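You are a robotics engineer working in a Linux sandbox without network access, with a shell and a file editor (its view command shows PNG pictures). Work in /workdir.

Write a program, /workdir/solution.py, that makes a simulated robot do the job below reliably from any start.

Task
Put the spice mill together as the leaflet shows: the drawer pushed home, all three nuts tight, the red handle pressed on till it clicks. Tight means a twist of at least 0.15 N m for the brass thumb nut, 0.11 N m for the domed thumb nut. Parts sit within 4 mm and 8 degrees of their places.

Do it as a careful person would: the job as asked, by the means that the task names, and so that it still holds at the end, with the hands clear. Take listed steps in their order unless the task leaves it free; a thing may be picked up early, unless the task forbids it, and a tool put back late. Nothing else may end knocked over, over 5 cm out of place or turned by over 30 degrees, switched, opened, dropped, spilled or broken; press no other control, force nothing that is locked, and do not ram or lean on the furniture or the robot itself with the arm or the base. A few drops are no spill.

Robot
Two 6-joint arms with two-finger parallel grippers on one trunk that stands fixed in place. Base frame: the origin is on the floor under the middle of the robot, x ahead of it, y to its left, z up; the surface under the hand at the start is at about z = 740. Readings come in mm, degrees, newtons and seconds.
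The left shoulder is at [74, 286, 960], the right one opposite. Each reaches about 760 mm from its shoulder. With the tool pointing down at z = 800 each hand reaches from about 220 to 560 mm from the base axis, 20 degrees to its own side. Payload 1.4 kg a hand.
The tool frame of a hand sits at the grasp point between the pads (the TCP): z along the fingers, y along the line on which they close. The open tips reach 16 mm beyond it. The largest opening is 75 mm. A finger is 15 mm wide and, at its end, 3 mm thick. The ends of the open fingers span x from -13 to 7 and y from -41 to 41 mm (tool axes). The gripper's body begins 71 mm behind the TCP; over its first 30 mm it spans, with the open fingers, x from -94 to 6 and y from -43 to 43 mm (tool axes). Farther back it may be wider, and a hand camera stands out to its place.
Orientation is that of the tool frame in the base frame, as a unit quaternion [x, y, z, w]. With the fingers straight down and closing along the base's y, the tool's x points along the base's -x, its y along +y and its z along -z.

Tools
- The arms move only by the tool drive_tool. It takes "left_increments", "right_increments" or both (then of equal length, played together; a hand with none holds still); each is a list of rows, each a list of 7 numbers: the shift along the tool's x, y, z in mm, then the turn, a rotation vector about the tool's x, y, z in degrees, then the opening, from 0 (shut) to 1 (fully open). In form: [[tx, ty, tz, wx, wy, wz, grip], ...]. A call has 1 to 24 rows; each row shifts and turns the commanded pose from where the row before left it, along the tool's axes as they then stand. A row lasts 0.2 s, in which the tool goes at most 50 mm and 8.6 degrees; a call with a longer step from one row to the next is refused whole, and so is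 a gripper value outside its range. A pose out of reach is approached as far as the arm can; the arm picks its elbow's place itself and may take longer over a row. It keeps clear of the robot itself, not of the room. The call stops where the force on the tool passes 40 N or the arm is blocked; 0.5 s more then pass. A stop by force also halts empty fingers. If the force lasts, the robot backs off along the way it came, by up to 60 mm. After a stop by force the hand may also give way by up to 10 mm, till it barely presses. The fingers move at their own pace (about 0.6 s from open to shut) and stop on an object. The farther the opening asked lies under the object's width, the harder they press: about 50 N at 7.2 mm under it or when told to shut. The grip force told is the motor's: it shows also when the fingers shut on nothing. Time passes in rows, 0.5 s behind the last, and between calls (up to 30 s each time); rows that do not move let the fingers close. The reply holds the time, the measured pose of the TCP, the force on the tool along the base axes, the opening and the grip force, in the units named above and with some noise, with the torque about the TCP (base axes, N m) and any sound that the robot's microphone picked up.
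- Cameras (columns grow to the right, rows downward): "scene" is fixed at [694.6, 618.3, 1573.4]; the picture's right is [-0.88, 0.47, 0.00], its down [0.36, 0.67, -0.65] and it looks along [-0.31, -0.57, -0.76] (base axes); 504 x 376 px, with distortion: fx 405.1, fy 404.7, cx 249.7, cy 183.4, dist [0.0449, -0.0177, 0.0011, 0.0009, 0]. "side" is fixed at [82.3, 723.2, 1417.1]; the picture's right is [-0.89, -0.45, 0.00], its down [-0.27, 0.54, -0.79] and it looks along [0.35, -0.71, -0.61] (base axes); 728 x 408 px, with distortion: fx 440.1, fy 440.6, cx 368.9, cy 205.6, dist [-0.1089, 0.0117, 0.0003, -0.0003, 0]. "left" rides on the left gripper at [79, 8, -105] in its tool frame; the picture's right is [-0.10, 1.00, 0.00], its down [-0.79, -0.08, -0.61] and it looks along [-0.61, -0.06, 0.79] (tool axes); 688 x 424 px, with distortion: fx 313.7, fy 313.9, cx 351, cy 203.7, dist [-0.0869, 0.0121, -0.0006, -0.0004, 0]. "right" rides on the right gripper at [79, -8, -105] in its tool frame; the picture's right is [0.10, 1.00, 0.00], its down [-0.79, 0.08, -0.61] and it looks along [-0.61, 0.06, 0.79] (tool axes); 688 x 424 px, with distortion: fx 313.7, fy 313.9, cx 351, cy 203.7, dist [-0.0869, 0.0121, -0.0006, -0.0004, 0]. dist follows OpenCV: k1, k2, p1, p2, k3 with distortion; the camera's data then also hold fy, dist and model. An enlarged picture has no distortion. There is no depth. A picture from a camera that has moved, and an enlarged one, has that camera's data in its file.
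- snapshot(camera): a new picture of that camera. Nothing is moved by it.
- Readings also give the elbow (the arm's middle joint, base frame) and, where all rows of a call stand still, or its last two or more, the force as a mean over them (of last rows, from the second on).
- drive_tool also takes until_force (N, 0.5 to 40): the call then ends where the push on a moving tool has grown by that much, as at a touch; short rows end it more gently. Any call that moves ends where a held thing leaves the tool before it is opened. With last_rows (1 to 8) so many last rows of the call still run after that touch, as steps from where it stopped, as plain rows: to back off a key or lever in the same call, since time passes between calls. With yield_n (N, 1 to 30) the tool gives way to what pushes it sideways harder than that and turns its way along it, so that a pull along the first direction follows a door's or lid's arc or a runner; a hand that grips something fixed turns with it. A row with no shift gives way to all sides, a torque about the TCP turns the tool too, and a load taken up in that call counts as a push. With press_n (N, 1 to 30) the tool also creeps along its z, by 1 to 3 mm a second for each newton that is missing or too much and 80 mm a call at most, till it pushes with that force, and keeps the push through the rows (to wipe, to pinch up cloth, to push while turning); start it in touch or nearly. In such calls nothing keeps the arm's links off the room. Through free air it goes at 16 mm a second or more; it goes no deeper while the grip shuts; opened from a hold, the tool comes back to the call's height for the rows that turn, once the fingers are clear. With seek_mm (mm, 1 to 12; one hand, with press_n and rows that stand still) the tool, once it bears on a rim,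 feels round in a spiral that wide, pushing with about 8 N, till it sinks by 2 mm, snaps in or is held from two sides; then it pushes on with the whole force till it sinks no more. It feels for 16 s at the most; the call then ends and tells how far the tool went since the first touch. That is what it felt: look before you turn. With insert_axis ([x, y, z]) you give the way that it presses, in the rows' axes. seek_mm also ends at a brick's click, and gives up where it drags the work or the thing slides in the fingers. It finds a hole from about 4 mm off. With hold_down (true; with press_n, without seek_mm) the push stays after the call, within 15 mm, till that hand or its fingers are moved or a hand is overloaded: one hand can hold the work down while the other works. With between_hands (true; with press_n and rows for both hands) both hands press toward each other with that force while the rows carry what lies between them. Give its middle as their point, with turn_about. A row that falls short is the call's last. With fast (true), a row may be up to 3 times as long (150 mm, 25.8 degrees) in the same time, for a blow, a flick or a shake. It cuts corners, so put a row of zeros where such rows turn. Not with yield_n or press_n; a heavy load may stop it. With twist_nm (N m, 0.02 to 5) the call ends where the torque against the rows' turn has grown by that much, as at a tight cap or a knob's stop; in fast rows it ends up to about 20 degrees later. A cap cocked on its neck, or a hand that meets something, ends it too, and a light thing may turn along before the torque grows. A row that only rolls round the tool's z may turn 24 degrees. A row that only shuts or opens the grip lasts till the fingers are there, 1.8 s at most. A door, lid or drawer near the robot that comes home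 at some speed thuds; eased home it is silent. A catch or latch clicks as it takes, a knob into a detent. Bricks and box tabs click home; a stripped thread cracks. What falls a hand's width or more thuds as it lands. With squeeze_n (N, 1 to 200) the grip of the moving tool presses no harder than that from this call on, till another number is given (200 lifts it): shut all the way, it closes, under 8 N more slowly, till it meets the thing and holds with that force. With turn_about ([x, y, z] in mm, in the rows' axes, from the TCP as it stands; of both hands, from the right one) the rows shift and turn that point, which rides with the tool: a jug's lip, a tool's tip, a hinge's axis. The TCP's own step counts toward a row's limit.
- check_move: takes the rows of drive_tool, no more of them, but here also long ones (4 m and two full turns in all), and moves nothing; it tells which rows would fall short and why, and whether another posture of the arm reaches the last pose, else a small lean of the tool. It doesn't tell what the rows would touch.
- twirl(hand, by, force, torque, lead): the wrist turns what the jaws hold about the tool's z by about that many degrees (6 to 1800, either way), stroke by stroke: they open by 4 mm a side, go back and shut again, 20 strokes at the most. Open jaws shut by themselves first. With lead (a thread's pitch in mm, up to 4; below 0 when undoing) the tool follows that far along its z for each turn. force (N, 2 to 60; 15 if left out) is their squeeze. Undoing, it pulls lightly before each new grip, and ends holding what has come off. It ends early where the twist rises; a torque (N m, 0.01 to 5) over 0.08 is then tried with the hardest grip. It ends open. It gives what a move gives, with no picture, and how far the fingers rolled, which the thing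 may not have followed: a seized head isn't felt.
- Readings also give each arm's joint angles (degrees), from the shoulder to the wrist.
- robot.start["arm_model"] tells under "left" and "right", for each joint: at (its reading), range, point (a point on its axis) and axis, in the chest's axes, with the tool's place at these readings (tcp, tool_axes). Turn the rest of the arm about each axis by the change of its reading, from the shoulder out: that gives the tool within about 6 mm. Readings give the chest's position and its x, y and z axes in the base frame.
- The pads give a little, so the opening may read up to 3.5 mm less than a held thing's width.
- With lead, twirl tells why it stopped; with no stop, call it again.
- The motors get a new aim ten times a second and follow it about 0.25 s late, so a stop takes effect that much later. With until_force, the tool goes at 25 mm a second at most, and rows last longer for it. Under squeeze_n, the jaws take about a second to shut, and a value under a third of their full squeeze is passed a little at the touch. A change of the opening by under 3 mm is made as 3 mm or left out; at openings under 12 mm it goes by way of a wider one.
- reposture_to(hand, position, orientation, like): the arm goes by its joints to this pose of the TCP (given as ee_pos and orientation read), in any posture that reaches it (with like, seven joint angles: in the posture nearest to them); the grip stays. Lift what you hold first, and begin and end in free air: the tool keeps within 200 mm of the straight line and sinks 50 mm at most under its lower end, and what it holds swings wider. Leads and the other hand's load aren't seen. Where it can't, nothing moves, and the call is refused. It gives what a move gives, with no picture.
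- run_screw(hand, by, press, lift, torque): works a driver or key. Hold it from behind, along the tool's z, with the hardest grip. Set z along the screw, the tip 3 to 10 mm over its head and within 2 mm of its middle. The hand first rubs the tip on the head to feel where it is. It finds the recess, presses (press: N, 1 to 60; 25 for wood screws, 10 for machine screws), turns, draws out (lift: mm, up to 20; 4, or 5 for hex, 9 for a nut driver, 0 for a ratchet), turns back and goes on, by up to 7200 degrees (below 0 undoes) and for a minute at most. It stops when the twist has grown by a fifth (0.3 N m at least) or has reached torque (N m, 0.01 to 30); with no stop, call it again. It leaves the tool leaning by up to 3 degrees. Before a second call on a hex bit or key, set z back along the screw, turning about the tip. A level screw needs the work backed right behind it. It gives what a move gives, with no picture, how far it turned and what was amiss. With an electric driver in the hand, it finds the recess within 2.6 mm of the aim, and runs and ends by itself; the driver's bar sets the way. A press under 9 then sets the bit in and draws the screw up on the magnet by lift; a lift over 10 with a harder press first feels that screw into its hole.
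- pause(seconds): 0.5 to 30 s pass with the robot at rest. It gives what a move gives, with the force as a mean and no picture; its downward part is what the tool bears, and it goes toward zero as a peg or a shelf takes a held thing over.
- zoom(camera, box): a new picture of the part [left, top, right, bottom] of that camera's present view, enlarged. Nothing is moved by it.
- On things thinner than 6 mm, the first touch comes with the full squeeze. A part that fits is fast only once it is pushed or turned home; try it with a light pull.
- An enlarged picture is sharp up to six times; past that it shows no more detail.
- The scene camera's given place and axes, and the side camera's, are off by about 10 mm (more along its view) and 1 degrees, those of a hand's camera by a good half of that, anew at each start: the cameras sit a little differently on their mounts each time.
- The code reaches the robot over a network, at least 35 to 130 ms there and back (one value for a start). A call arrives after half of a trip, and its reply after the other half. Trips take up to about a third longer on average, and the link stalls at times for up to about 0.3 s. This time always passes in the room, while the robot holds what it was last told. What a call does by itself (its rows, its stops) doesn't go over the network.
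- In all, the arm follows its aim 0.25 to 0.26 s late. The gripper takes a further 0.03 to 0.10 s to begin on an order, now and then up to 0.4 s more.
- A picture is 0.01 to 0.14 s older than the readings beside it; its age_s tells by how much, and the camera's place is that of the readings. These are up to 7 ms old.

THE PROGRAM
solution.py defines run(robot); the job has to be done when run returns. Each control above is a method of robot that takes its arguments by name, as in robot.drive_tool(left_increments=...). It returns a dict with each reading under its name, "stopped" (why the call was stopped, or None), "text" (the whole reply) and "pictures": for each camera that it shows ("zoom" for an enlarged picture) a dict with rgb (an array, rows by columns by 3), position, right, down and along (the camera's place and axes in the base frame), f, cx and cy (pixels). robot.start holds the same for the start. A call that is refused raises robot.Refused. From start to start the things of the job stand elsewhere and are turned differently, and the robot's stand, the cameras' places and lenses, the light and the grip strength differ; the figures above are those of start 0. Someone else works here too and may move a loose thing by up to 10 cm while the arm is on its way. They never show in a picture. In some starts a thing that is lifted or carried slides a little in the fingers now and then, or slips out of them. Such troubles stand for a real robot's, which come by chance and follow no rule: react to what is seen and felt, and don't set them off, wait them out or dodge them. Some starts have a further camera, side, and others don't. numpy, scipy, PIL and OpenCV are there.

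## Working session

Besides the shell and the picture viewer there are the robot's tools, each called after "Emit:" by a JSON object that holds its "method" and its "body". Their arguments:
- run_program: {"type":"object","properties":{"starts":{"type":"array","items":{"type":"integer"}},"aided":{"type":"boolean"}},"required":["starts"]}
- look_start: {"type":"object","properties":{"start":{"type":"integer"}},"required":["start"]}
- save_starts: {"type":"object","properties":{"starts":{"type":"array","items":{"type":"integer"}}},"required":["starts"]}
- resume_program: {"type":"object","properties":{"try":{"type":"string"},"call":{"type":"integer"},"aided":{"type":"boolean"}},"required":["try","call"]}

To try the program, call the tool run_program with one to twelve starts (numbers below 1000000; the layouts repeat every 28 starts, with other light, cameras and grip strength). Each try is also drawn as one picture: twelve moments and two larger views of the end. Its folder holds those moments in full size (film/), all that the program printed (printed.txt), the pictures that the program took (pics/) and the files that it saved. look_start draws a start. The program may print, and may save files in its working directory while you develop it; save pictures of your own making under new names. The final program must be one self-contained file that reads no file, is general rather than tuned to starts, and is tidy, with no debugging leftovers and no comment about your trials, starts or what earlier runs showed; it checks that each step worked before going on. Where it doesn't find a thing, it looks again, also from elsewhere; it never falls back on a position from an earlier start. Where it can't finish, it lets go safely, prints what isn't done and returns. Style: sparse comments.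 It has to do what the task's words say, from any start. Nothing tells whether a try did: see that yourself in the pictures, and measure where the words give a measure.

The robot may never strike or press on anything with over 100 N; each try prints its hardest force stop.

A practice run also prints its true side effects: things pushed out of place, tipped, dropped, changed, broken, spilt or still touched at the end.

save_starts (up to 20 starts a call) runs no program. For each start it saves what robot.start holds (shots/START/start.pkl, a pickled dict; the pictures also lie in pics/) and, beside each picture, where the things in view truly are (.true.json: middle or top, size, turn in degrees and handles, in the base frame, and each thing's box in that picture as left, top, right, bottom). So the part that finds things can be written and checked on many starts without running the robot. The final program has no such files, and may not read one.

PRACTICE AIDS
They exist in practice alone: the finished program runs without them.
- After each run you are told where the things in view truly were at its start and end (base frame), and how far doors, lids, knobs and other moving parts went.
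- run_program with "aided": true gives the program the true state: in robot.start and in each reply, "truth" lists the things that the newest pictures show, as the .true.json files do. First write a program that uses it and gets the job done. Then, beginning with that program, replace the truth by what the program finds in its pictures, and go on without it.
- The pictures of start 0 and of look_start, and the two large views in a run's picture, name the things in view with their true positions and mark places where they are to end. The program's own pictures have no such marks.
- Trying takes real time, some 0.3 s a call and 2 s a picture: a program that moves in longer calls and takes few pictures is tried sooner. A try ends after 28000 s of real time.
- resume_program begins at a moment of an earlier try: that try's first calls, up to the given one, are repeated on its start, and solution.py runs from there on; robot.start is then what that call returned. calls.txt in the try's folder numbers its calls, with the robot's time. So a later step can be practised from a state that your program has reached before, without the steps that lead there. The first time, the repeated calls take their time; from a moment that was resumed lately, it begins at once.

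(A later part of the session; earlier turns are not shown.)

```bash
cd /workdir; cat src/d_shapes.py src/e_bench.py
```

```text
# ---------------------------------------------------------------- the gripper and the parts

FINGER = np.array([(-70, -90, 2.5, 24), (-50.1, -61.4, 2.5, 23.86), (-30, -46.9, 2.2, 15.61), (-10.4, -28.5, 0.58, 7.64), (16, -6.4, 0, 2.84)])
HOUSINGS = np.array([((-94, -45, -120), (7, 45, -59)), ((-80, -36, -150), (-8, 36, -120)), ((-134, -90, -230), (46, 90, -140)),
                     ((66, -25, -131), (103, 25, -93)), ((-14, -15, -135), (70, 15, -105))], float)
AROUND = range(0, 360, 15)
LEANS = (-20, -10, 0, 10, 18, 26, 34, 42)
SIDEWAYS = (-90, -60, -50, 50, 60, 75, 90)


def finger_pair(width):
    rings = np.array([[(6, inner, z), (6, outer, z), (3 + back / 2, outer, z), (back, inner + 2, z), (back, inner, z)]
                      for z, back, inner, outer in FINGER]) + (0, width / 2, 0)
    return solid(rings), solid(rings[:, ::-1] * (1, -1, 1))


def gripper(width):
    return Shape(*finger_pair(width), block((-94, 7), (-45, 45), (-100, -59)))


def box_distance(P, low, high):
    return np.maximum(low - P, P - high).max(1)


def gripper_distance(P, shut, opened):
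    """Distance of points in the tool frame from the hand, with the fingers anywhere between two widths."""
    x, y, z = P.T
    back, outer = np.interp(z, FINGER[:, 0], FINGER[:, 1]), np.interp(z, FINGER[:, 0], FINGER[:, 3])
    finger = np.max([z - 16, -80 - z, x - 6, 0.77 * (back - x), shut / 2 - abs(y), 0.93 * (abs(y) - opened / 2 - outer)], axis=0)
    return np.min([finger, *(box_distance(P, *box) for box in HOUSINGS)], axis=0)


def gripper_corners(width):
    tips = [(x, side * (width / 2 + y), z) for z, back, inner, outer in FINGER[[0, 4]] for x in (back, 6) for y in (0, outer) for side in (1, -1)]
    return np.array(tips + [corner for box in HOUSINGS for corner in itertools.product(*box.T)])


def surface_points(piece, spacing=4.0):
    points, faces = piece
    a, b, c = points[faces.T]
    size = np.cumsum(np.linalg.norm(np.cross(b - a, c - a), axis=1) / 2 + 1e-9)
    chosen = np.searchsorted(size, np.arange(0, size[-1], spacing ** 2))
    shares = np.random.default_rng(0).dirichlet((0.6, 0.6, 0.6), len(chosen))
    return np.einsum('nk,nkj->nj', shares, points[faces[chosen]])


def disc_profile(inner, outer, height, inside, outside):
    """A ring with chamfers of the given sizes."""
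    lower = [(inner, inside), (inner + inside, 0), (outer - outside, 0), (outer, outside)]
    return lower + [(r, height - z) for r, z in lower[::-1]]


def peg(radius, low, high, T):
    return lathe([(0, low), (radius, low), (radius, high - 0.8), (radius - 0.8, high), (0, high)], T, 14)


def rim(radius, height, T=np.eye(4)):
    """The edge of a hole in a flat top."""
    return lathe([(radius, height), (radius + 0.01, height), (radius, height + 0.02)], T)


Grip = collections.namedtuple('Grip', 'pose width lean')


def grips(point, width, floor, beyond=5.0, yaws=AROUND, leans=LEANS):
    """Tool poses that pinch a part at a point, with the tips past it but above the floor."""
    found = []
    for yaw, lean in itertools.product(yaws, leans):
        room = (point[2] - floor - 6.2 * abs(np.sin(np.radians(lean)))) / np.cos(np.radians(min(abs(lean), 85)))
        found.append(Grip(pointing(point, yaw, lean) @ shift(z=np.clip(room, 1.5, beyond) - 16), width, lean))
    return found


WEIGHTS = dict(body=0, knob=0, drawer=1.0, burr=1.5, spindle=1.05, hopper=3.0, washer=0.07, nut=0.5, spacer=0.02, wheel=0.6, crank=0.8, handle=0.15)


class Part:
    """A thing of the job. Its origin is at the foot of its axis."""

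    def __init__(self, name, pieces, grips=(), spin=True, flips=False):
        self.name, self.shape, self.grips, self.spin, self.flips = name, Shape(*pieces), grips, spin, flips
        self.cloud = surface_points(self.shape.at(np.eye(4)))
        self.box = np.array([self.shape.points.min(0), self.shape.points.max(0)])
        self.height, self.radius = self.box[1, 2], np.linalg.norm(self.shape.points[:, :2], axis=1).max()
        self.weight = WEIGHTS[name.split()[-1]]
        self.pose = None
        self.seat = None

    @property
    def middle(self):
        return apply(self.pose, self.box.mean(0))

    @property
    def mesh(self):
        return self.shape.at(self.pose)

    def corners(self, T):
        return apply(T, list(itertools.product(*self.box.T)))


STUDS = (shift(-54, 54), shift(54, -54))
PIN = shift(88)


def make_parts():
    both, turns = LEANS + SIDEWAYS, (np.eye(4), turn(z=180))
    body = [block((-64, 72), (-72, 72), (0, 12), 2), block((-70.2, 70.2), (-70.2, 70.2), (66, 76), 6.5),
            block((-62.2, 62), (47.4, 61.8), (12, 66)), block((-62.2, 62), (-61.8, -47.4), (12, 66)),
            block((50, 61.9), (-47.4, 47.4), (12, 66)), rim(20.5, 76), *(peg(2.85, 76, 100.2, T) for T in STUDS)]
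    drawer = [block((-7.7, 0), (-52.8, 52.8), (0, 41.3), 1),
              block((0, 100.2), (-46.1, 46.1), (0, 2, 33.4, 35, 36, 36, 35, 33.4, 4.4), 3, (1, 0, 0, 0.4, 1.8, 3.5, 4.9, 5.3, 5.3)),
              lathe([(0, 0), (4.7, 0), (4.7, 6.3), (8.8, 9.2), (8.8, 18.7), (7.3, 20.2), (0, 20.2)], shift(-7.7, 0, 21.2) @ turn(y=-90), 16)]
    hopper = [lathe([(25.5, 0), (31.05, 0), (31.05, 13), (29.2, 13), (41.9, 35.8), (38.8, 35.8), (25.5, 13)], sides=36),
              lathe([(4.2, 34.5), (10.1, 34.5), (10.1, 49.3), (9.4, 50), (5.7, 50), (4.2, 48.5)], sides=20),
              *(block((9, 41), (-4, 4), (34.4, 38.2), T=T) for T in turns), *(block((28, 88), (-12.05, 12.05), (0, 3.5), 6.3, T=T) for T in turns),
              *(rim(3.55, 3.5, T @ shift(76.4)) for T in turns)]
    crank = [lathe([(4.1, 0), (11.03, 0), (11.03, 15.1), (10.33, 15.8), (5.05, 15.8), (4.1, 14.85)]), block((8, 95.8), (-6.7, 6.7), (0, 5), 1),
             peg(2.92, 5, 23.6, PIN)]
    ring = [(14.7, 0), (19, 0), (20, 1), (20, 16), (24.5, 16), (24.5, 27), (23.5, 28), (18.95, 28), (14.7, 15.8)]
    spindle = [(0, 0), (3, 0), (3, 10), (13.5, 10), (8, 29.3), (3.93, 29.3), (3.93, 109.7), (2.85, 110.4), (2.85, 122.8), (2.05, 123.6), (0, 123.6)]
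    nut = [(3.3, 0), (7.7, 0), (7.7, 7.3), (11.25, 7.3), (11.25, 19.3), (11, 20), (4.16, 20), (3.3, 19.15)]
    wheel = [(4.47, 0), (16.7, 0), (16.7, 8.55), (16.58, 9), (5.28, 9), (4.47, 8.2)]
    dome = [(3.2, 0.8), (4.05, 0), (10.4, 0), (10.9, 0.5), (10.9, 13.7), (10.65, 13.9), (10, 16.7), (8.05, 19.7), (4.8, 22), (0, 23), (0, 10), (3.2, 10)]
    handle = [(3, 1.5), (4.5, 0), (8.9, 0), (12.92, 10), (13, 18), (11.96, 26), (7.85, 31.2), (4, 32.6), (0, 33), (0, 15), (3, 15)]
    walls = [g for y in (43.5, -43.5) for g in grips((45, y, 30), 5.3, 0, 10, (0, 180))]
    walls += grips((-1.2, -20, 33), 13, 0, 8, (90,)) + grips((-1.2, 20, 33), 13, 0, 8, (270,))
    ledges = [g for y in (45.3, -45.3) for g in grips((0, y, 72), 49.7, 0, 6, (0, 180))]
    parts = [Part('body', body, ledges, spin=False), Part('drawer', drawer, walls, spin=False),
             Part('ring burr', [lathe(ring, sides=36)], grips((0, 0, 23.5), 49, 17.5, 6, leans=both)),
             Part('spindle', [lathe(spindle, sides=16)], grips((0, 0, 98), 7.9, 0, 12, leans=both)),
             Part('hopper', hopper, grips((0, 0, 46), 20.2, 39.5, 7), spin=False),
             Part('spacer', [lathe(disc_profile(4.42, 8.02, 12, 0.82, 0.5))], grips((0, 0, 7.5), 16, 2, 4, leans=both), flips=True),
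             Part('wheel', [lathe(wheel, sides=36)], grips((0, 0, 6), 33.6, 1.8, 4.2, leans=both), flips=True),
             Part('crank', crank, grips((0, 0, 12), 22, 6, 6), spin=False),
             Part('domed nut', [lathe(dome)], grips((0, 0, 9), 22, 2.5, 5.5, leans=both)),
             Part('handle', [lathe(handle, sides=24)], grips((0, 0, 16), 26, 2, 7, leans=both))]
    for which in ('first', 'second'):
        parts += [Part(which + ' washer', [lathe(disc_profile(3.55, 10.5, 3, 0.6, 0.5))], grips((0, 0, 2), 21, -2.5, 3), flips=True),
                  Part(which + ' brass nut', [lathe(nut)], grips((0, 0, 14), 22.8, 6, 6, leans=both))]
    parts[0].cloud = parts[0].cloud[np.hypot(*parts[0].cloud.T[:2]) > 20.4]
    return {part.name: part for part in parts}


# ---------------------------------------------------------------- the bench and the ways across it

Option = collections.namedtuple('Option', 'cost hand grip tool pose')
HOVER = 42.0
REGRASP = 5.0


def holders(green, cream):
    """Meshes of the pegs, the cup and the rests that are fixed to the boards."""
    pegs = [lathe([(0, 0), (7, 0), (7, 8), (2.2, 8), (2.2, 14), (0, 14)], cream @ shift(-110, y), 14) for y in (-20, 40)]
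    cup = lathe([(0, 0), (21, 0), (21, 29), (15.5, 29), (15.5, 2), (0, 2)], cream @ shift(100, -105))
    rests = [block((7, 43), (y - 4.5, y + 4.5), (0, 9), T=green) for y in (72.5, 20.5)]
    return [*pegs, cup, block((77, 123), (-128, -82), (0, 5), 4, T=cream), *rests]


def lying(part, spot, yaw):
    """Pose of a round part on its side, with its top towards yaw."""
    return standing(spot + UP * part.radius, yaw) @ turn(y=90) @ shift(z=-part.height / 2)


def cheapest(takes, puts):
    """The cheapest pair of a way to take a part and a way to put it that share their grip."""
    return min(((takes[key].cost + puts[key].cost, takes[key], puts[key]) for key in takes if key in puts),
               key=lambda pair: pair[0], default=(np.inf, None, None))


class Bench:
    """Knows where everything stands and where there is room for the hands."""

    def __init__(self, robot):
        self.hands = [Hand(robot, name) for name in ('left', 'right')]
        self.parts = make_parts()
        self.body = self.parts['body']
        self.body.seat = np.eye(4)
        self.boards, self.holders, self.fixed = [], [], np.zeros((0, 3))
        self.reserved = self.blocked = np.zeros((0, 3))

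    def set_boards(self, green, cream):
        """Takes the poses of the boards' tops. The leaflet leans behind them and the table ends before them."""
        self.boards, self.holders = [green, cream], holders(green, cream)
        self.centre = (green[:3, 3] + cream[:3, 3]) / 2 * (1, 1, 0) + TABLE * UP
        side = np.linspace(-150, 150, 61)
        edge = np.array([p for s in side for e in (-150, 150) for p in ((s, e, 0), (e, s, 0))])
        leaflet = [self.centre + (168 + 0.56 * z, y, z) for z in range(0, 270, 9) for y in range(-216, 217, 9)]
        self.fixed = np.vstack([*(apply(T, edge) for T in self.boards), *map(surface_points, self.holders), leaflet])

    def floor(self, P):
        on_board = sum((np.abs(apply(inv(T), P)[..., :2]) < 150).all(-1) for T in self.boards)
        return TABLE + 10 * np.minimum(on_board, 1)

    def placed(self, *but):
        """The parts whose place is known and that no hand holds."""
        return [p for p in self.parts.values() if p.pose is not None and p not in but and all(h.part is not p for h in self.hands)]

    def mill(self):
        return [part for part in self.placed() if part.seat is not None]

    def set_mill(self, pose):
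        for part in self.mill():
            part.pose = pose @ part.seat

    def cloud(self, *but):
        return np.vstack([self.fixed, self.blocked, *(apply(part.pose, part.cloud) for part in self.placed(*but))])

    def gap(self, tool, cloud, shut, opened):
        """Room between the gripper and its surroundings. The finger tips may come close to the table."""
        corners, P = apply(tool, gripper_corners(opened)), apply(inv(moved(tool, 3 * UP)), cloud)
        P = P[(np.abs(P - (-15, 0, -105)) < (140, 110, 145)).all(1)]
        above = corners[:, 2] - self.floor(corners)
        above[8:16] *= 6 if above[8:16].min() > 0 else 1
        return min(above.min(), gripper_distance(P, shut, opened).min(initial=25))

    def travel(self, hand, goal):
        """Moves a hand by the lowest way that is free."""
        start, end, hand.trim = hand.goal, hand.reach(goal), np.zeros(6)
        cloud, widths = self.cloud(), sorted((hand.width, hand.width if hand.part else hand.grip * 75))
        tree = cKDTree(cloud)

        def room(tool):
            gap = self.gap(tool, cloud, *widths)
            if hand.part:
                P = apply(tool @ hand.load, hand.part.cloud[::len(hand.part.cloud) // 300 + 1])
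                gap = min(gap, (P[:, 2] - self.floor(P)).min(), tree.query(P, distance_upper_bound=30)[0].min() - 2)
            return gap

        ends = [(tool[:3, 3], room(tool)) for tool in (hand.pose_at(start), goal)]
        best = (-np.inf, None)
        for height in (0, 830, 860, 895, 930, 970, 1015, 1060):
            path = [start, hand.lifted(start, height), hand.lifted(end, height), end]
            spare = 0.0
            for tool in map(hand.pose_at, hand.steps(path, 14)):
                need = min(15, *(0.6 * gap - 1 + 0.08 * norm(tool[:3, 3] - at) for at, gap in ends))
                spare = min(spare, room(tool) - need)
                if spare < best[0]:
                    break
            best = max(best, (spare, path), key=lambda way: way[0])
            if spare >= 0:
                break
        if best[0] < -2:
            note('tight way', best[0], [g for _, g in ends])
        if best[0] < -12:
            raise Trouble('there is no free way for the %s hand' % hand.name)
        stopped = hand.swing(best[1][1:])
        if stopped:
            raise Trouble('the %s hand was stopped on its way: %s' % (hand.name, stopped))

    def park(self, hand):
        rest = pointing((250, -hand.kin.sign * 440, 990), -hand.kin.sign * 20)
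        if norm(hand.pose[:3, 3] - rest[:3, 3]) > 40:
            self.travel(hand, rest)

    def use(self, hand):
        for other in self.hands:
            if other is not hand:
                self.park(other)

    def options(self, part, poses, away=HOVER * UP, leans=None, tip=0.0, grips=None):
        """For each hand and kind of grip, the best way to hold a part at one of the poses and to move it away.
        With tip, a part held from the side may stand that far askew."""
        reachable, found = [], {}
        for pose, (number, grip) in itertools.product(poses, enumerate(grips or part.grips)):
            if leans is not None and grip.lean not in leans:
                continue
            if tip and abs(grip.lean) > 45:
                heel = pose @ turn(z=heading(grip.pose[:3, 1]) - 90)
                pose = moved(heel @ turn(y=np.sign(grip.lean) * tip) @ inv(heel) @ pose, UP * part.radius * np.sin(np.radians(tip)))
            tool = pose @ grip.pose
            if abs(tool[2, 1]) > 0.32 or tool[2, 2] > 0.05:
                continue
            for hand in self.hands:
                slack = hand.slack(moved(tool, away))
                if slack > 2 and (slack := min(slack, hand.slack(tool))) > 2:
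                    cost = 5 / slack + (angle(tool[:3, 2], -UP) / 45) ** 2 + 20 * tool[2, 1] ** 2 + abs(hand.angles(tool)[5]) / 300
                    reachable.append(((hand.name, grip.lean if part.spin else number), Option(cost, hand, grip, tool, pose)))
        cloud = self.cloud(part)
        cloud = cloud[np.linalg.norm(cloud - poses[0][:3, 3], axis=1) < 330]
        for key, option in sorted(reachable, key=lambda item: item[1].cost):
            if key in found and found[key].cost < option.cost + 0.25:
                continue
            width = option.grip.width
            gap = gripper_distance(apply(inv(option.grip.pose), part.cloud), width + 12, width + 12).min() + 3
            for share in (0, 0.25, 0.55, 1):
                if gap > 2.5:
                    gap = min(gap, self.gap(moved(option.tool, away * share), cloud, width, width + 12))
            cost = option.cost + 12 / max(gap, 1) ** 1.5
            if gap > 2.5 and (key not in found or cost < found[key].cost):
                found[key] = option._replace(cost=cost)
        return found

    def spots(self, part, things):
        """Free, level places for a part, in reach of the hands and apart from each other."""
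        grid = self.centre + [(x, y, 0) for x in range(-160, 101, 15) for y in range(-450, 451, 15)]
        grid[:, 2] = self.floor(grid)
        size = np.ptp(part.box, axis=0)[:2].max() / 2
        level = np.all([self.floor(grid + (min(size, 35) + 12) * direction(a)) == grid[:, 2] for a in range(0, 360, 30)], axis=0)
        room = things.query(grid[:, :2])[0] - size
        reach = np.array([np.linalg.norm((grid - hand.kin.base)[:, :2], axis=1) for hand in self.hands])
        cost = np.maximum(reach - ((470,), (420,)), 0).T @ (0.1, 0.4) + np.maximum(260 - reach, 0).sum(0) - np.minimum(room, 75)
        found = []
        for k in np.argsort(cost):
            if level[k] and room[k] > (22 if part.spin else 0) and all(norm(grid[k] - spot) > 85 for spot in found):
                found.append(grid[k])
        return found[:6 if part.spin else 4]

    def rests(self, part, avoid):
        """Places and attitudes in which a part can be left: for each, the ways to put it there and to take it again."""
        things = np.vstack([self.cloud(part), *avoid])
        things = cKDTree(things[things[:, 2] > TABLE + 11, :2])
        found, upright = [], part.pose[2, 2] > 0.7
        for spot in self.spots(part, things):
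            for yaw in (0,) if part.spin else range(0, 360, 30):
                pose = standing(spot, yaw) @ frame(-part.box.mean(0) * (1, 1, 0))
                if things.query(apply(pose, part.cloud)[:, :2])[0].min() > 9:
                    takes = self.options(part, [pose])
                    tipped = {} if upright else self.options(part, [pose], leans=SIDEWAYS, tip=16)
                    found.append(({**{key: o._replace(cost=o.cost + 1.5) for key, o in tipped.items()}, **takes}, takes))
            for yaw in () if upright or not part.spin else range(0, 360, 45):
                takes = self.options(part, [lying(part, spot, yaw)])
                found.append((takes, takes))
        return found

    def attitudes(self, part):
        """The part's pose, in each of the forms that look alike."""
        pose = part.pose
        if part.spin and abs(pose[2, 2]) < 0.7:
            pose = pose @ turn(z=heading(-pose[2, :3]))
        return [pose, pose @ shift(z=part.height) @ turn(y=180) @ turn(z=180)] if part.flips else [pose]

    def ease(self, part):
        return min((option.cost for option in self.options(part, self.attitudes(part)).values()), default=np.inf)

    def route(self, part, goals):
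        """The first move on the best way to one of the goals: how to take the part, how to put it, and whether that is all."""
        here = self.options(part, self.attitudes(part))
        cost, take, put = cheapest(here, goals or {})
        best = (cost, take, put, True)
        if here and cost > REGRASP + 2:
            rests = self.rests(part, [self.reserved] if goals is None else [])
            onward = [cheapest(takes, goals)[0] if goals is not None else cheapest(takes, takes)[0] / 4 for _, takes in rests]
            if goals is not None:
                onward = [min(rest, *(cheapest(takes, puts)[0] + REGRASP + more for (puts, _), more in zip(rests, onward)))
                          for (_, takes), rest in zip(rests, onward)]
            for (puts, _), rest in zip(rests, onward):
                cost, take, put = cheapest(here, puts)
                best = min(best, (cost + REGRASP + rest, take, put, False), key=lambda way: way[0])
        if best[1] is None or best[0] == np.inf:
            raise Trouble('no grip can move the %s' % part.name)
        return best[1:]
```

```bash
cd /workdir; cat src/f_sight.py src/g_handle.py; cat dev/r1.py dev/r2.py dev/dbg.py dev/aid.py dev/y1.py
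```

```text
# ---------------------------------------------------------------- finding things

class Lookout(Bench):
    """Finds the parts and keeps their poses up to date."""

    def near(self, point, *but):
        """Meshes that may hide something at a point."""
        meshes = [part.mesh for part in self.placed(*but)] + self.holders
        meshes = [mesh for mesh in meshes if np.linalg.norm(mesh[0] - point, axis=1).min() < 110]
        return meshes + [hand.part.shape.at(hand.pose @ hand.load) for hand in self.hands if hand.part and hand.part not in but]

    def rested(self, part, pose):
        """The pose, let down onto the table or a board."""
        P = apply(pose, np.r_[part.shape.points, part.cloud])
        return moved(pose, UP * (self.floor(P) - P[:, 2]).max())

    def adjust(self, part, views, pose, spread, yaw=8.0):
        """Fits a loose part near a pose and tells how well it shows."""
        middle, axis = apply(pose, part.box.mean(0)), angle(pose[:3, 2], UP)
        askew = abs(wrap(axis, 90)) > 4
        spread = (spread, spread, *((2.5, 6, 6) if askew else (1, 0.7, 0.7)), 0.1 if part.spin and axis < 45 else yaw)
        motion, seen = refit([part.shape.at(pose)], views, frame(middle), spread, self.near(middle, part))
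        return motion @ pose, seen

    def identify(self, part, views, at, spread):
        """The way of resting near a place that fits the pictures best."""
        poses = [standing(at, yaw) @ frame(-part.box.mean(0)) for yaw in ((0,) if part.spin else range(0, 360, 20))]
        if part.spin:
            poses += [lying(part, at, yaw) for yaw in range(0, 180 if part.flips else 360, 30)]
        ring = np.array([direction(a) for a in range(0, 360, 15)])
        slope = (self.floor(at + part.radius * ring) - TABLE) @ ring
        if norm(slope) > 1:
            poses += [frame(at) @ frame(R=rot(np.cross(unit(slope), UP) * tilt)) @ frame(-at) @ poses[0] for tilt in (14, 26)]
        return max((self.adjust(part, views, self.rested(part, pose), spread, 15) for pose in poses), key=lambda found: found[1])

    def inspect(self, hand, part):
        """Looks at a loose part from where the hand is and corrects its pose."""
        view = hand.look(part.corners(part.pose), 16)
        if getattr(part, 'tilt', 0) > 4:
            part.tilt = 0
            pose, seen = self.identify(part, [view], part.middle, 4)
        else:
            pose, seen = self.adjust(part, [view], part.pose, 5)
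        note('inspect', part.name, seen, pose[:3, 3] - part.pose[:3, 3], rotvec(pose @ inv(part.pose)))
        DEBUG(view, [(part.shape, pose)], 'inspect %s %.2f' % (part.name, seen))
        if seen < 0.25:
            raise Trouble('the %s is not where it was' % part.name)
        part.pose = pose

    def sight_mill(self, view, spread=4.0):
        """Corrects the mill's pose from a picture."""
        mill = self.mill()
        self.set_mill(level(self.body.pose @ shift(z=75), TABLE))
        motion, seen = refit([part.mesh for part in mill], [view], self.body.pose @ shift(z=75), (spread, spread, 0.8, 0.3, 0.3, spread * 0.7),
                             self.near(self.body.middle, *mill), 3 * (spread > 2))
        note('mill', seen, (motion @ self.body.pose)[:3, 3] - self.body.pose[:3, 3], rotvec(motion))
        if seen < 0.25:
            raise Trouble('the mill is not where it was')
        self.set_mill(motion @ self.body.pose)

    def sight_load(self, hand, view, spread=1.0):
        """Corrects the held part's pose in the fingers from a picture."""
        part = hand.part
        motion, seen = refit([part.shape.at(view.tool @ hand.load)], [view], view.tool @ shift(z=11),
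                             spread * np.array([1.5, 0.4, 1.5, 0.8, 3, 0.8 if part.spin else 2]), self.near(view.tool[:3, 3], part), 3 * (spread > 0.6))
        change = inv(view.tool @ shift(z=11)) @ motion @ view.tool @ shift(z=11)
        note('load', part.name, seen, change[:3, 3], rotvec(change))
        if seen > 0.25:
            hand.load = inv(view.tool) @ motion @ view.tool @ hand.load
        return seen


# ---------------------------------------------------------------- taking and putting parts

def spun(pose, like):
    """The pose, turned about its own z to come closest to another."""
    R = pose[:3, :3].T @ like[:3, :3]
    return pose @ turn(z=np.degrees(np.arctan2(R[1, 0] - R[0, 1], R[0, 0] + R[1, 1])))


class Handler(Lookout):
    """Moves parts about."""

    def pick(self, part, option, lift=HOVER):
        """Takes a part. Gives up, so that the plan can be made anew, if it is not quite where it was thought to be."""
        hand, grip = option.hand, option.grip
        self.use(hand)
        part.pose, hand.grip = option.pose, min(grip.width + 12, 75) / 75
        self.travel(hand, moved(option.tool, HOVER * UP))
        if part is self.body:
            self.sight_mill(hand.look(part.corners(part.pose)))
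        else:
            self.inspect(hand, part)
        tool = (spun(part.pose, option.pose) if part.spin else part.pose) @ grip.pose
        if norm(tool[:3, 3] - option.tool[:3, 3]) > 7 or norm(rotvec(inv(tool) @ option.tool)) > 8:
            return False
        hand.line(moved(tool, 14 * UP))
        hand.line(tool, 5)
        hand.settle(tool, swing=2.5, tries=2)
        at = hand.pose
        hand.fingers(0)
        note('pick', part.name, hand.name, grip.lean, 'off', (inv(tool) @ at)[:3, 3], (inv(tool) @ hand.pose)[:3, 3], 'width', hand.width, hand.force)
        if abs(hand.width + 1 - grip.width) > 3:
            self.let_go(hand, grip.width + 12)
            raise Trouble('the fingers missed the %s' % part.name)
        hand.part, hand.held = part, hand.width
        hand.load = frame((inv(hand.pose) @ tool)[:3, 3] * (1, 0, 1)) @ inv(grip.pose)
        if lift:
            hand.bear(-part.weight, part.middle)
            hand.line(moved(hand.pose, lift * UP), 10)
            self.keep(hand)
        return True

    def keep(self, hand):
        """Makes sure that the hand still has its part."""
        if hand.width < hand.held - 3:
            part, hand.part = hand.part, None
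            hand.bear()
            part.pose = None
            raise Trouble('the %s slipped out of the fingers' % part.name)

    def let_go(self, hand, width, rise=HOVER):
        hand.bear()
        hand.trim = np.zeros(6)
        hand.drive([hand.kin.inverse(hand.reading)], False)
        hand.fingers(width)
        hand.part = None
        hand.line(moved(hand.pose, rise * UP), 12)

    def put_down(self, option):
        hand = option.hand
        part = hand.part
        self.travel(hand, moved(option.tool, HOVER * UP))
        self.keep(hand)
        self.sight_load(hand, hand.look(part.corners(hand.pose @ hand.load)))
        pose = spun(option.pose, hand.pose @ hand.load) if part.spin else option.pose
        tool = self.rested(part, pose) @ inv(hand.load)
        hand.line(moved(tool, 8 * UP), 12)
        hand.bear(0.3 - part.weight)
        hand.line(moved(tool, -2 * UP), 3)
        pose = hand.pose @ hand.load
        note('put down', part.name, hand.name, option.grip.lean, (hand.pose - tool)[:3, 3], hand.force)
        self.let_go(hand, hand.width + 12)
        if pose[2, 2] > 0.7:
            pose = spun(standing(pose[:3, 3]), pose)
        part.pose = self.rested(part, pose)

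    def fetch(self, part, goals, lift=HOVER):
        """Gets a part into a hand, by way of other grips where needed, and returns the goal that this grip can reach."""
        for _ in range(8):
            take, put, last = self.route(part, goals)
            note('route', part.name, take.hand.name, take.grip.lean, take.cost, put.cost, last, put.pose[:3, 3], put.pose[2, 2])
            if self.pick(part, take, lift):
                if last:
                    return put
                self.put_down(put)
                if goals is None:
                    return None
        raise Trouble('the %s could not be got hold of' % part.name)

    def line_up(self, hand, seat, like, offset, first=False):
        """Looks at the held part and the mill and returns the tool pose that holds the part off its seat by the offset."""
        part = hand.part
        held = part.corners(hand.pose @ hand.load)
        view = hand.look(np.r_[held, held - unit(self.body.pose[:3, :3] @ offset) * (35 if first else 20)], 22 if first else 10)
        self.sight_load(hand, view, 1.0 if first else 0.5)
        self.sight_mill(view, 3.0 if first else 1.0)
        DEBUG(view, [(part.shape, view.tool @ hand.load), (Shape(*[p.mesh for p in self.mill()]), np.eye(4))], 'line up ' + part.name)
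        return self.aim_at(hand, seat, like, offset)

    def aim_at(self, hand, seat, like, offset):
        pose = self.body.pose @ frame(offset) @ seat
        return (spun(pose, like @ hand.load) if hand.part.spin else pose) @ inv(hand.load)

    def off_seat(self, hand, seat):
        """Where the held part is, as seen from its seat, in the mill's axes."""
        return (inv(self.body.pose) @ hand.pose @ hand.load)[:3, 3] - seat[:3, 3]

    def approach(self, hand, seat, like, entry):
        """Brings the held part to rest just above the place where it meets the mill."""
        self.travel(hand, self.aim_at(hand, seat, like, (entry + 14) * UP))
        self.keep(hand)
        tool = self.line_up(hand, seat, like, (entry + 3.5) * UP, True)
        hand.line(tool, 6)
        for _ in range(3):
            hand.settle(tool, 0.5)
            tool = self.line_up(hand, seat, like, (entry + 3.5) * UP)
            note('above', self.off_seat(hand, seat), 'trim', hand.trim, 'give', hand.give(hand.goal) - hand.trim)
            if norm(self.off_seat(hand, seat)[:2]) < 0.7:
                break

    def sink(self, hand, seat, like, height):
        """Lowers the held part along the mill's axis to a height above its seat, feeling round if it catches."""
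        weight = hand.part.weight
        for radius in (2.5, 5.0, None):
            hand.bear(-weight)
            hand.line(self.aim_at(hand, seat, like, (height - 2) * UP), 3)
            top = self.off_seat(hand, seat)[2]
            note('sink', height, self.off_seat(hand, seat), hand.force)
            if top < height + 1.8 or radius is None:
                return top < height + 1.8
            hand.bear(1.5 - weight)
            circle = [radius * min(k / 8, 1, (22 - k) / 3) * direction(45 * k) + UP * top for k in range(1, 23)]
            hand.drive([hand.reach(self.aim_at(hand, seat, like, offset)) for offset in circle])
            note('wiggle', radius, self.off_seat(hand, seat), hand.force)
            if self.off_seat(hand, seat)[2] < height + 1.8:
                return True
def run(robot):
    robot=_LOG[1]=Recorder(robot)
    B=Assembler(robot);aided(robot,B)
    try:
        place=B.extra=B.choose_place();note('place',place[:3,3],B.body.pose[:3,3])
        B.clear_way(place);dump(B,'cleared')
        B.slide_drawer();dump(B,'drawer')
        B.draw_mill(place);dump(B,'drawn')
        B.stack('ring burr',[shift(z=58.8)],16);dump(B,'ring')
        B.stack('spindle',[shift(z=52)],35,stages=(12,0));dump(B,'spindle')
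    except Exception:
        import traceback;note(traceback.format_exc())
def run(robot):
    robot=_LOG[1]=Recorder(robot)
    B=resumed(robot,'022_start1','dome');part=B.parts['domed nut'];left,hand=B.hands;_LOG[1].calls=649
    try:
        part.seat=shift(z=163.3);B.set_mill(B.body.pose);hand.bear(0)
        hand.line(B.body.pose@shift(z=184)@pointing((0,0,0),60),20);hand.line(moved(hand.pose,25*UP))
        B.hold_crank(10)
        S=B.strokes(part,(0,0,164.8),[left],(0,10,18,26,34,42,50,60),40)
        B.straddle(part,S);dump(B,'straddled')
        def tell():
            left.look(part.corners(part.pose),60)
            T={t['name'][:6]:t for t in robot.truth}
            note('rel',wrap(T['domed ']['yaw']-T['burr s']['yaw']),[(n,t['centre'],t['yaw'],t['tilt']) for n,t in T.items() if n in ('iron c','burr s','wooden')],left.width)
        for P in (10,14,18,22):
            hand.bear(P);hand.drive([hand.goal]*3)
            S.forward(0);L=[];Q=[]
            for a in range(5,S.span+1,5): L.append(S.twist_at(a));Q.append(left.reply['left_ft_torque'][2])
            note('P',P,hand.force,np.array(L),np.array(Q),left.force)
            S.back();tell()
    except Exception:
        import traceback;note(traceback.format_exc())
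import os as _os
_N=[0]
def DEBUG(view,items,text):
    im=view.rgb.copy()
    for n,(shape,T) in enumerate(items):
        try: e=Edges(view,shape,T,[s.at(t) for m,(s,t) in enumerate(items) if m!=n],spacing=7,most=1000)
        except Exception: continue
        for u in e.uv: cv2.circle(im,tuple(int(v) for v in np.round(u*16)),14,[(0,255,0),(255,0,255),(0,255,255)][n%3],-1,cv2.LINE_AA,4)
    c=_LOG[1].calls if _LOG[1] else 0
    cv2.putText(im,'%d %s'%(c,text),(3,18),0,.7,(255,255,0),2,cv2.LINE_AA)
    _N[0]+=1;cv2.imwrite('d%04d_%03d.jpg'%(c,_N[0]),im[...,::-1])
def dump(B,tag):
    S={'hands':[(h.offsets,h.sag,h.tip,h.root,h.camera,h.aim,h.grip,h.part and h.part.name,h.load,getattr(h,'held',0)) for h in B.hands],'more':[{k:getattr(h,k) for k in('goal','lead','trim','bears','lever')} for h in B.hands],
       'parts':{n:{k:v for k,v in vars(p).items() if k in('pose','seat','tilt')} for n,p in B.parts.items()},'boards':B.boards,'reserved':B.reserved,'calls':_LOG[1].calls,'extra':getattr(B,'extra',None)}
    _pk.dump(S,open('state_%s.pkl'%tag,'wb'));note('=== state',tag)
def restore(B,path):
    S=_pk.load(open(path,'rb'))
    for h,v in zip(B.hands,S['hands']):
        h.offsets,h.sag,h.tip,h.root,h.camera,h.aim,h.grip,n,h.load,h.held=v;h.part=B.parts[n] if n else None
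    for h,v in zip(B.hands,S.get('more',[{}]*2)):
        if v: vars(h).update(v)
        else: h.restart()
    for n,v in S['parts'].items(): vars(B.parts[n]).update(v)
    B.set_boards(*S['boards']);B.reserved=S['reserved'];B.extra=S['extra'];_LOG[1].calls=S['calls']
def which(robot):
    import json
    p=np.array(robot.start['pictures']['scene']['position'])
    for s in (0,1,3,4,6,7,8,10):
        if norm(_pk.load(open(f'/workdir/shots/{s}/start.pkl','rb'))['pictures']['scene']['position']-p)<.5: return s
def aided(robot,B):
    s=which(robot);c=_pk.load(open(f'/workdir/runs/008_start{s}/cal.pkl','rb'))[0]
    for h in B.hands: h.offsets,h.sag,h.tip,h.root,h.camera=c[h.name]
    from_truth(B,shot_truth(s),_pk.load(open('/workdir/dev/gauge.pkl','rb'))[str(s)])
def resumed(robot,run,tag):
    class S: start=_pk.load(open('/workdir/shots/%s/start.pkl'%run.split('start')[-1],'rb'))
    B=Assembler(S)
    for h in B.hands: h.robot,h.reply=robot,robot.start
    restore(B,f'/workdir/runs/{run}/state_{tag}.pkl');return B
# development only: fills the bench from the truth
NAMES={'wooden mill body':('body',90,(-1,0)),'mill drawer':('drawer',90,(-36.5,0)),'ring burr':('ring burr',0,(0,0)),'burr spindle':('spindle',0,(0,0)),'iron hopper':('hopper',0,(0,0)),
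 'white spacer':('spacer',0,(0,0)),'brass setting wheel':('wheel',0,(0,0)),'iron crank':('crank',0,(-42.5,0)),'domed thumb nut':('domed nut',0,(0,0)),'red crank handle':('handle',0,(0,0)),
 'washer':('washer',0,(0,0)),'brass thumb nut':('brass nut',0,(0,0))}
def from_truth(B,things,G=np.eye(4)):
    seen=set();bd={}
    for t in things:
        if 'board' in t['name']: bd[t['name'][0]]=G@standing([*t['centre'][:2],750],wrap(t['yaw'],90));continue
        if t['name'] not in NAMES: continue
        n,dy,o=NAMES[t['name']]
        if n in('washer','brass nut'): n=('second ' if n in seen else 'first ')+n;seen.add(n.split(' ',1)[1])
        p=B.parts[n];c=np.array(t['centre'],float)
        if t['tilt']>45: p.pose=G@lying(p,c-UP*p.radius,t['yaw'])
        else: p.pose=G@standing(np.r_[c[:2],t['foot_top_z'][0] if t['tilt']<4 else c[2]-p.height/2],t['yaw']+dy)@shift(*o)
        p.tilt=t['tilt']
    B.set_boards(bd['g'],bd['c'])
def shot_truth(s):
    import json,glob
    T={}
    for f in glob.glob(f'/workdir/shots/{s}/pics/*.true.json'):
        for t in json.load(open(f))['things']: T[t['name'],round(t['centre'][0]),round(t['centre'][1])]=t
    return list(T.values())
from v import *
exec(open('rec.py').read()+open('aid.py').read()+open('dbg.py').read())
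class R: start=None;calls=0
_LOG[1]=R
B=resumed(R,'013_start1','nuton') if False else None
class S: start=pickle.load(open('/workdir/shots/1/start.pkl','rb'))
B=Assembler(S);restore(B,'/workdir/runs/013_start1/state_nuton.pkl')
part=B.hands[1].part;B.hands[1].part=None
for p in B.mill():
    if p.name not in('body','spindle'): p.seat=shift(z=1.2)@p.seat
part.seat=STUDS[0]@shift(z=82.5);B.set_mill(standing((*B.body.pose[:2,3],TABLE),heading(B.body.pose[:3,0])))
print(B.body.pose[:3,3],heading(B.body.pose[:3,0]))
grip=next(g for g in part.grips if g.lean==0)
print(grip.pose)
for k in (0,1):
    part.seat=STUDS[k]@shift(z=82.5);B.set_mill(B.body.pose)
    print('stud',k,part.pose[:3,3])
    for yaw in range(-180,180,10):
        tool=standing(part.pose[:3,3],yaw)@grip.pose
        gs={p.name[:4]:round(B.gap(tool,apply(p.pose,p.cloud),20,34),1) for p in B.mill() if p is not part}
        print(yaw,[round(min(h.slack(tool),h.slack(moved(tool,8*UP)))) for h in B.hands],gs)
```

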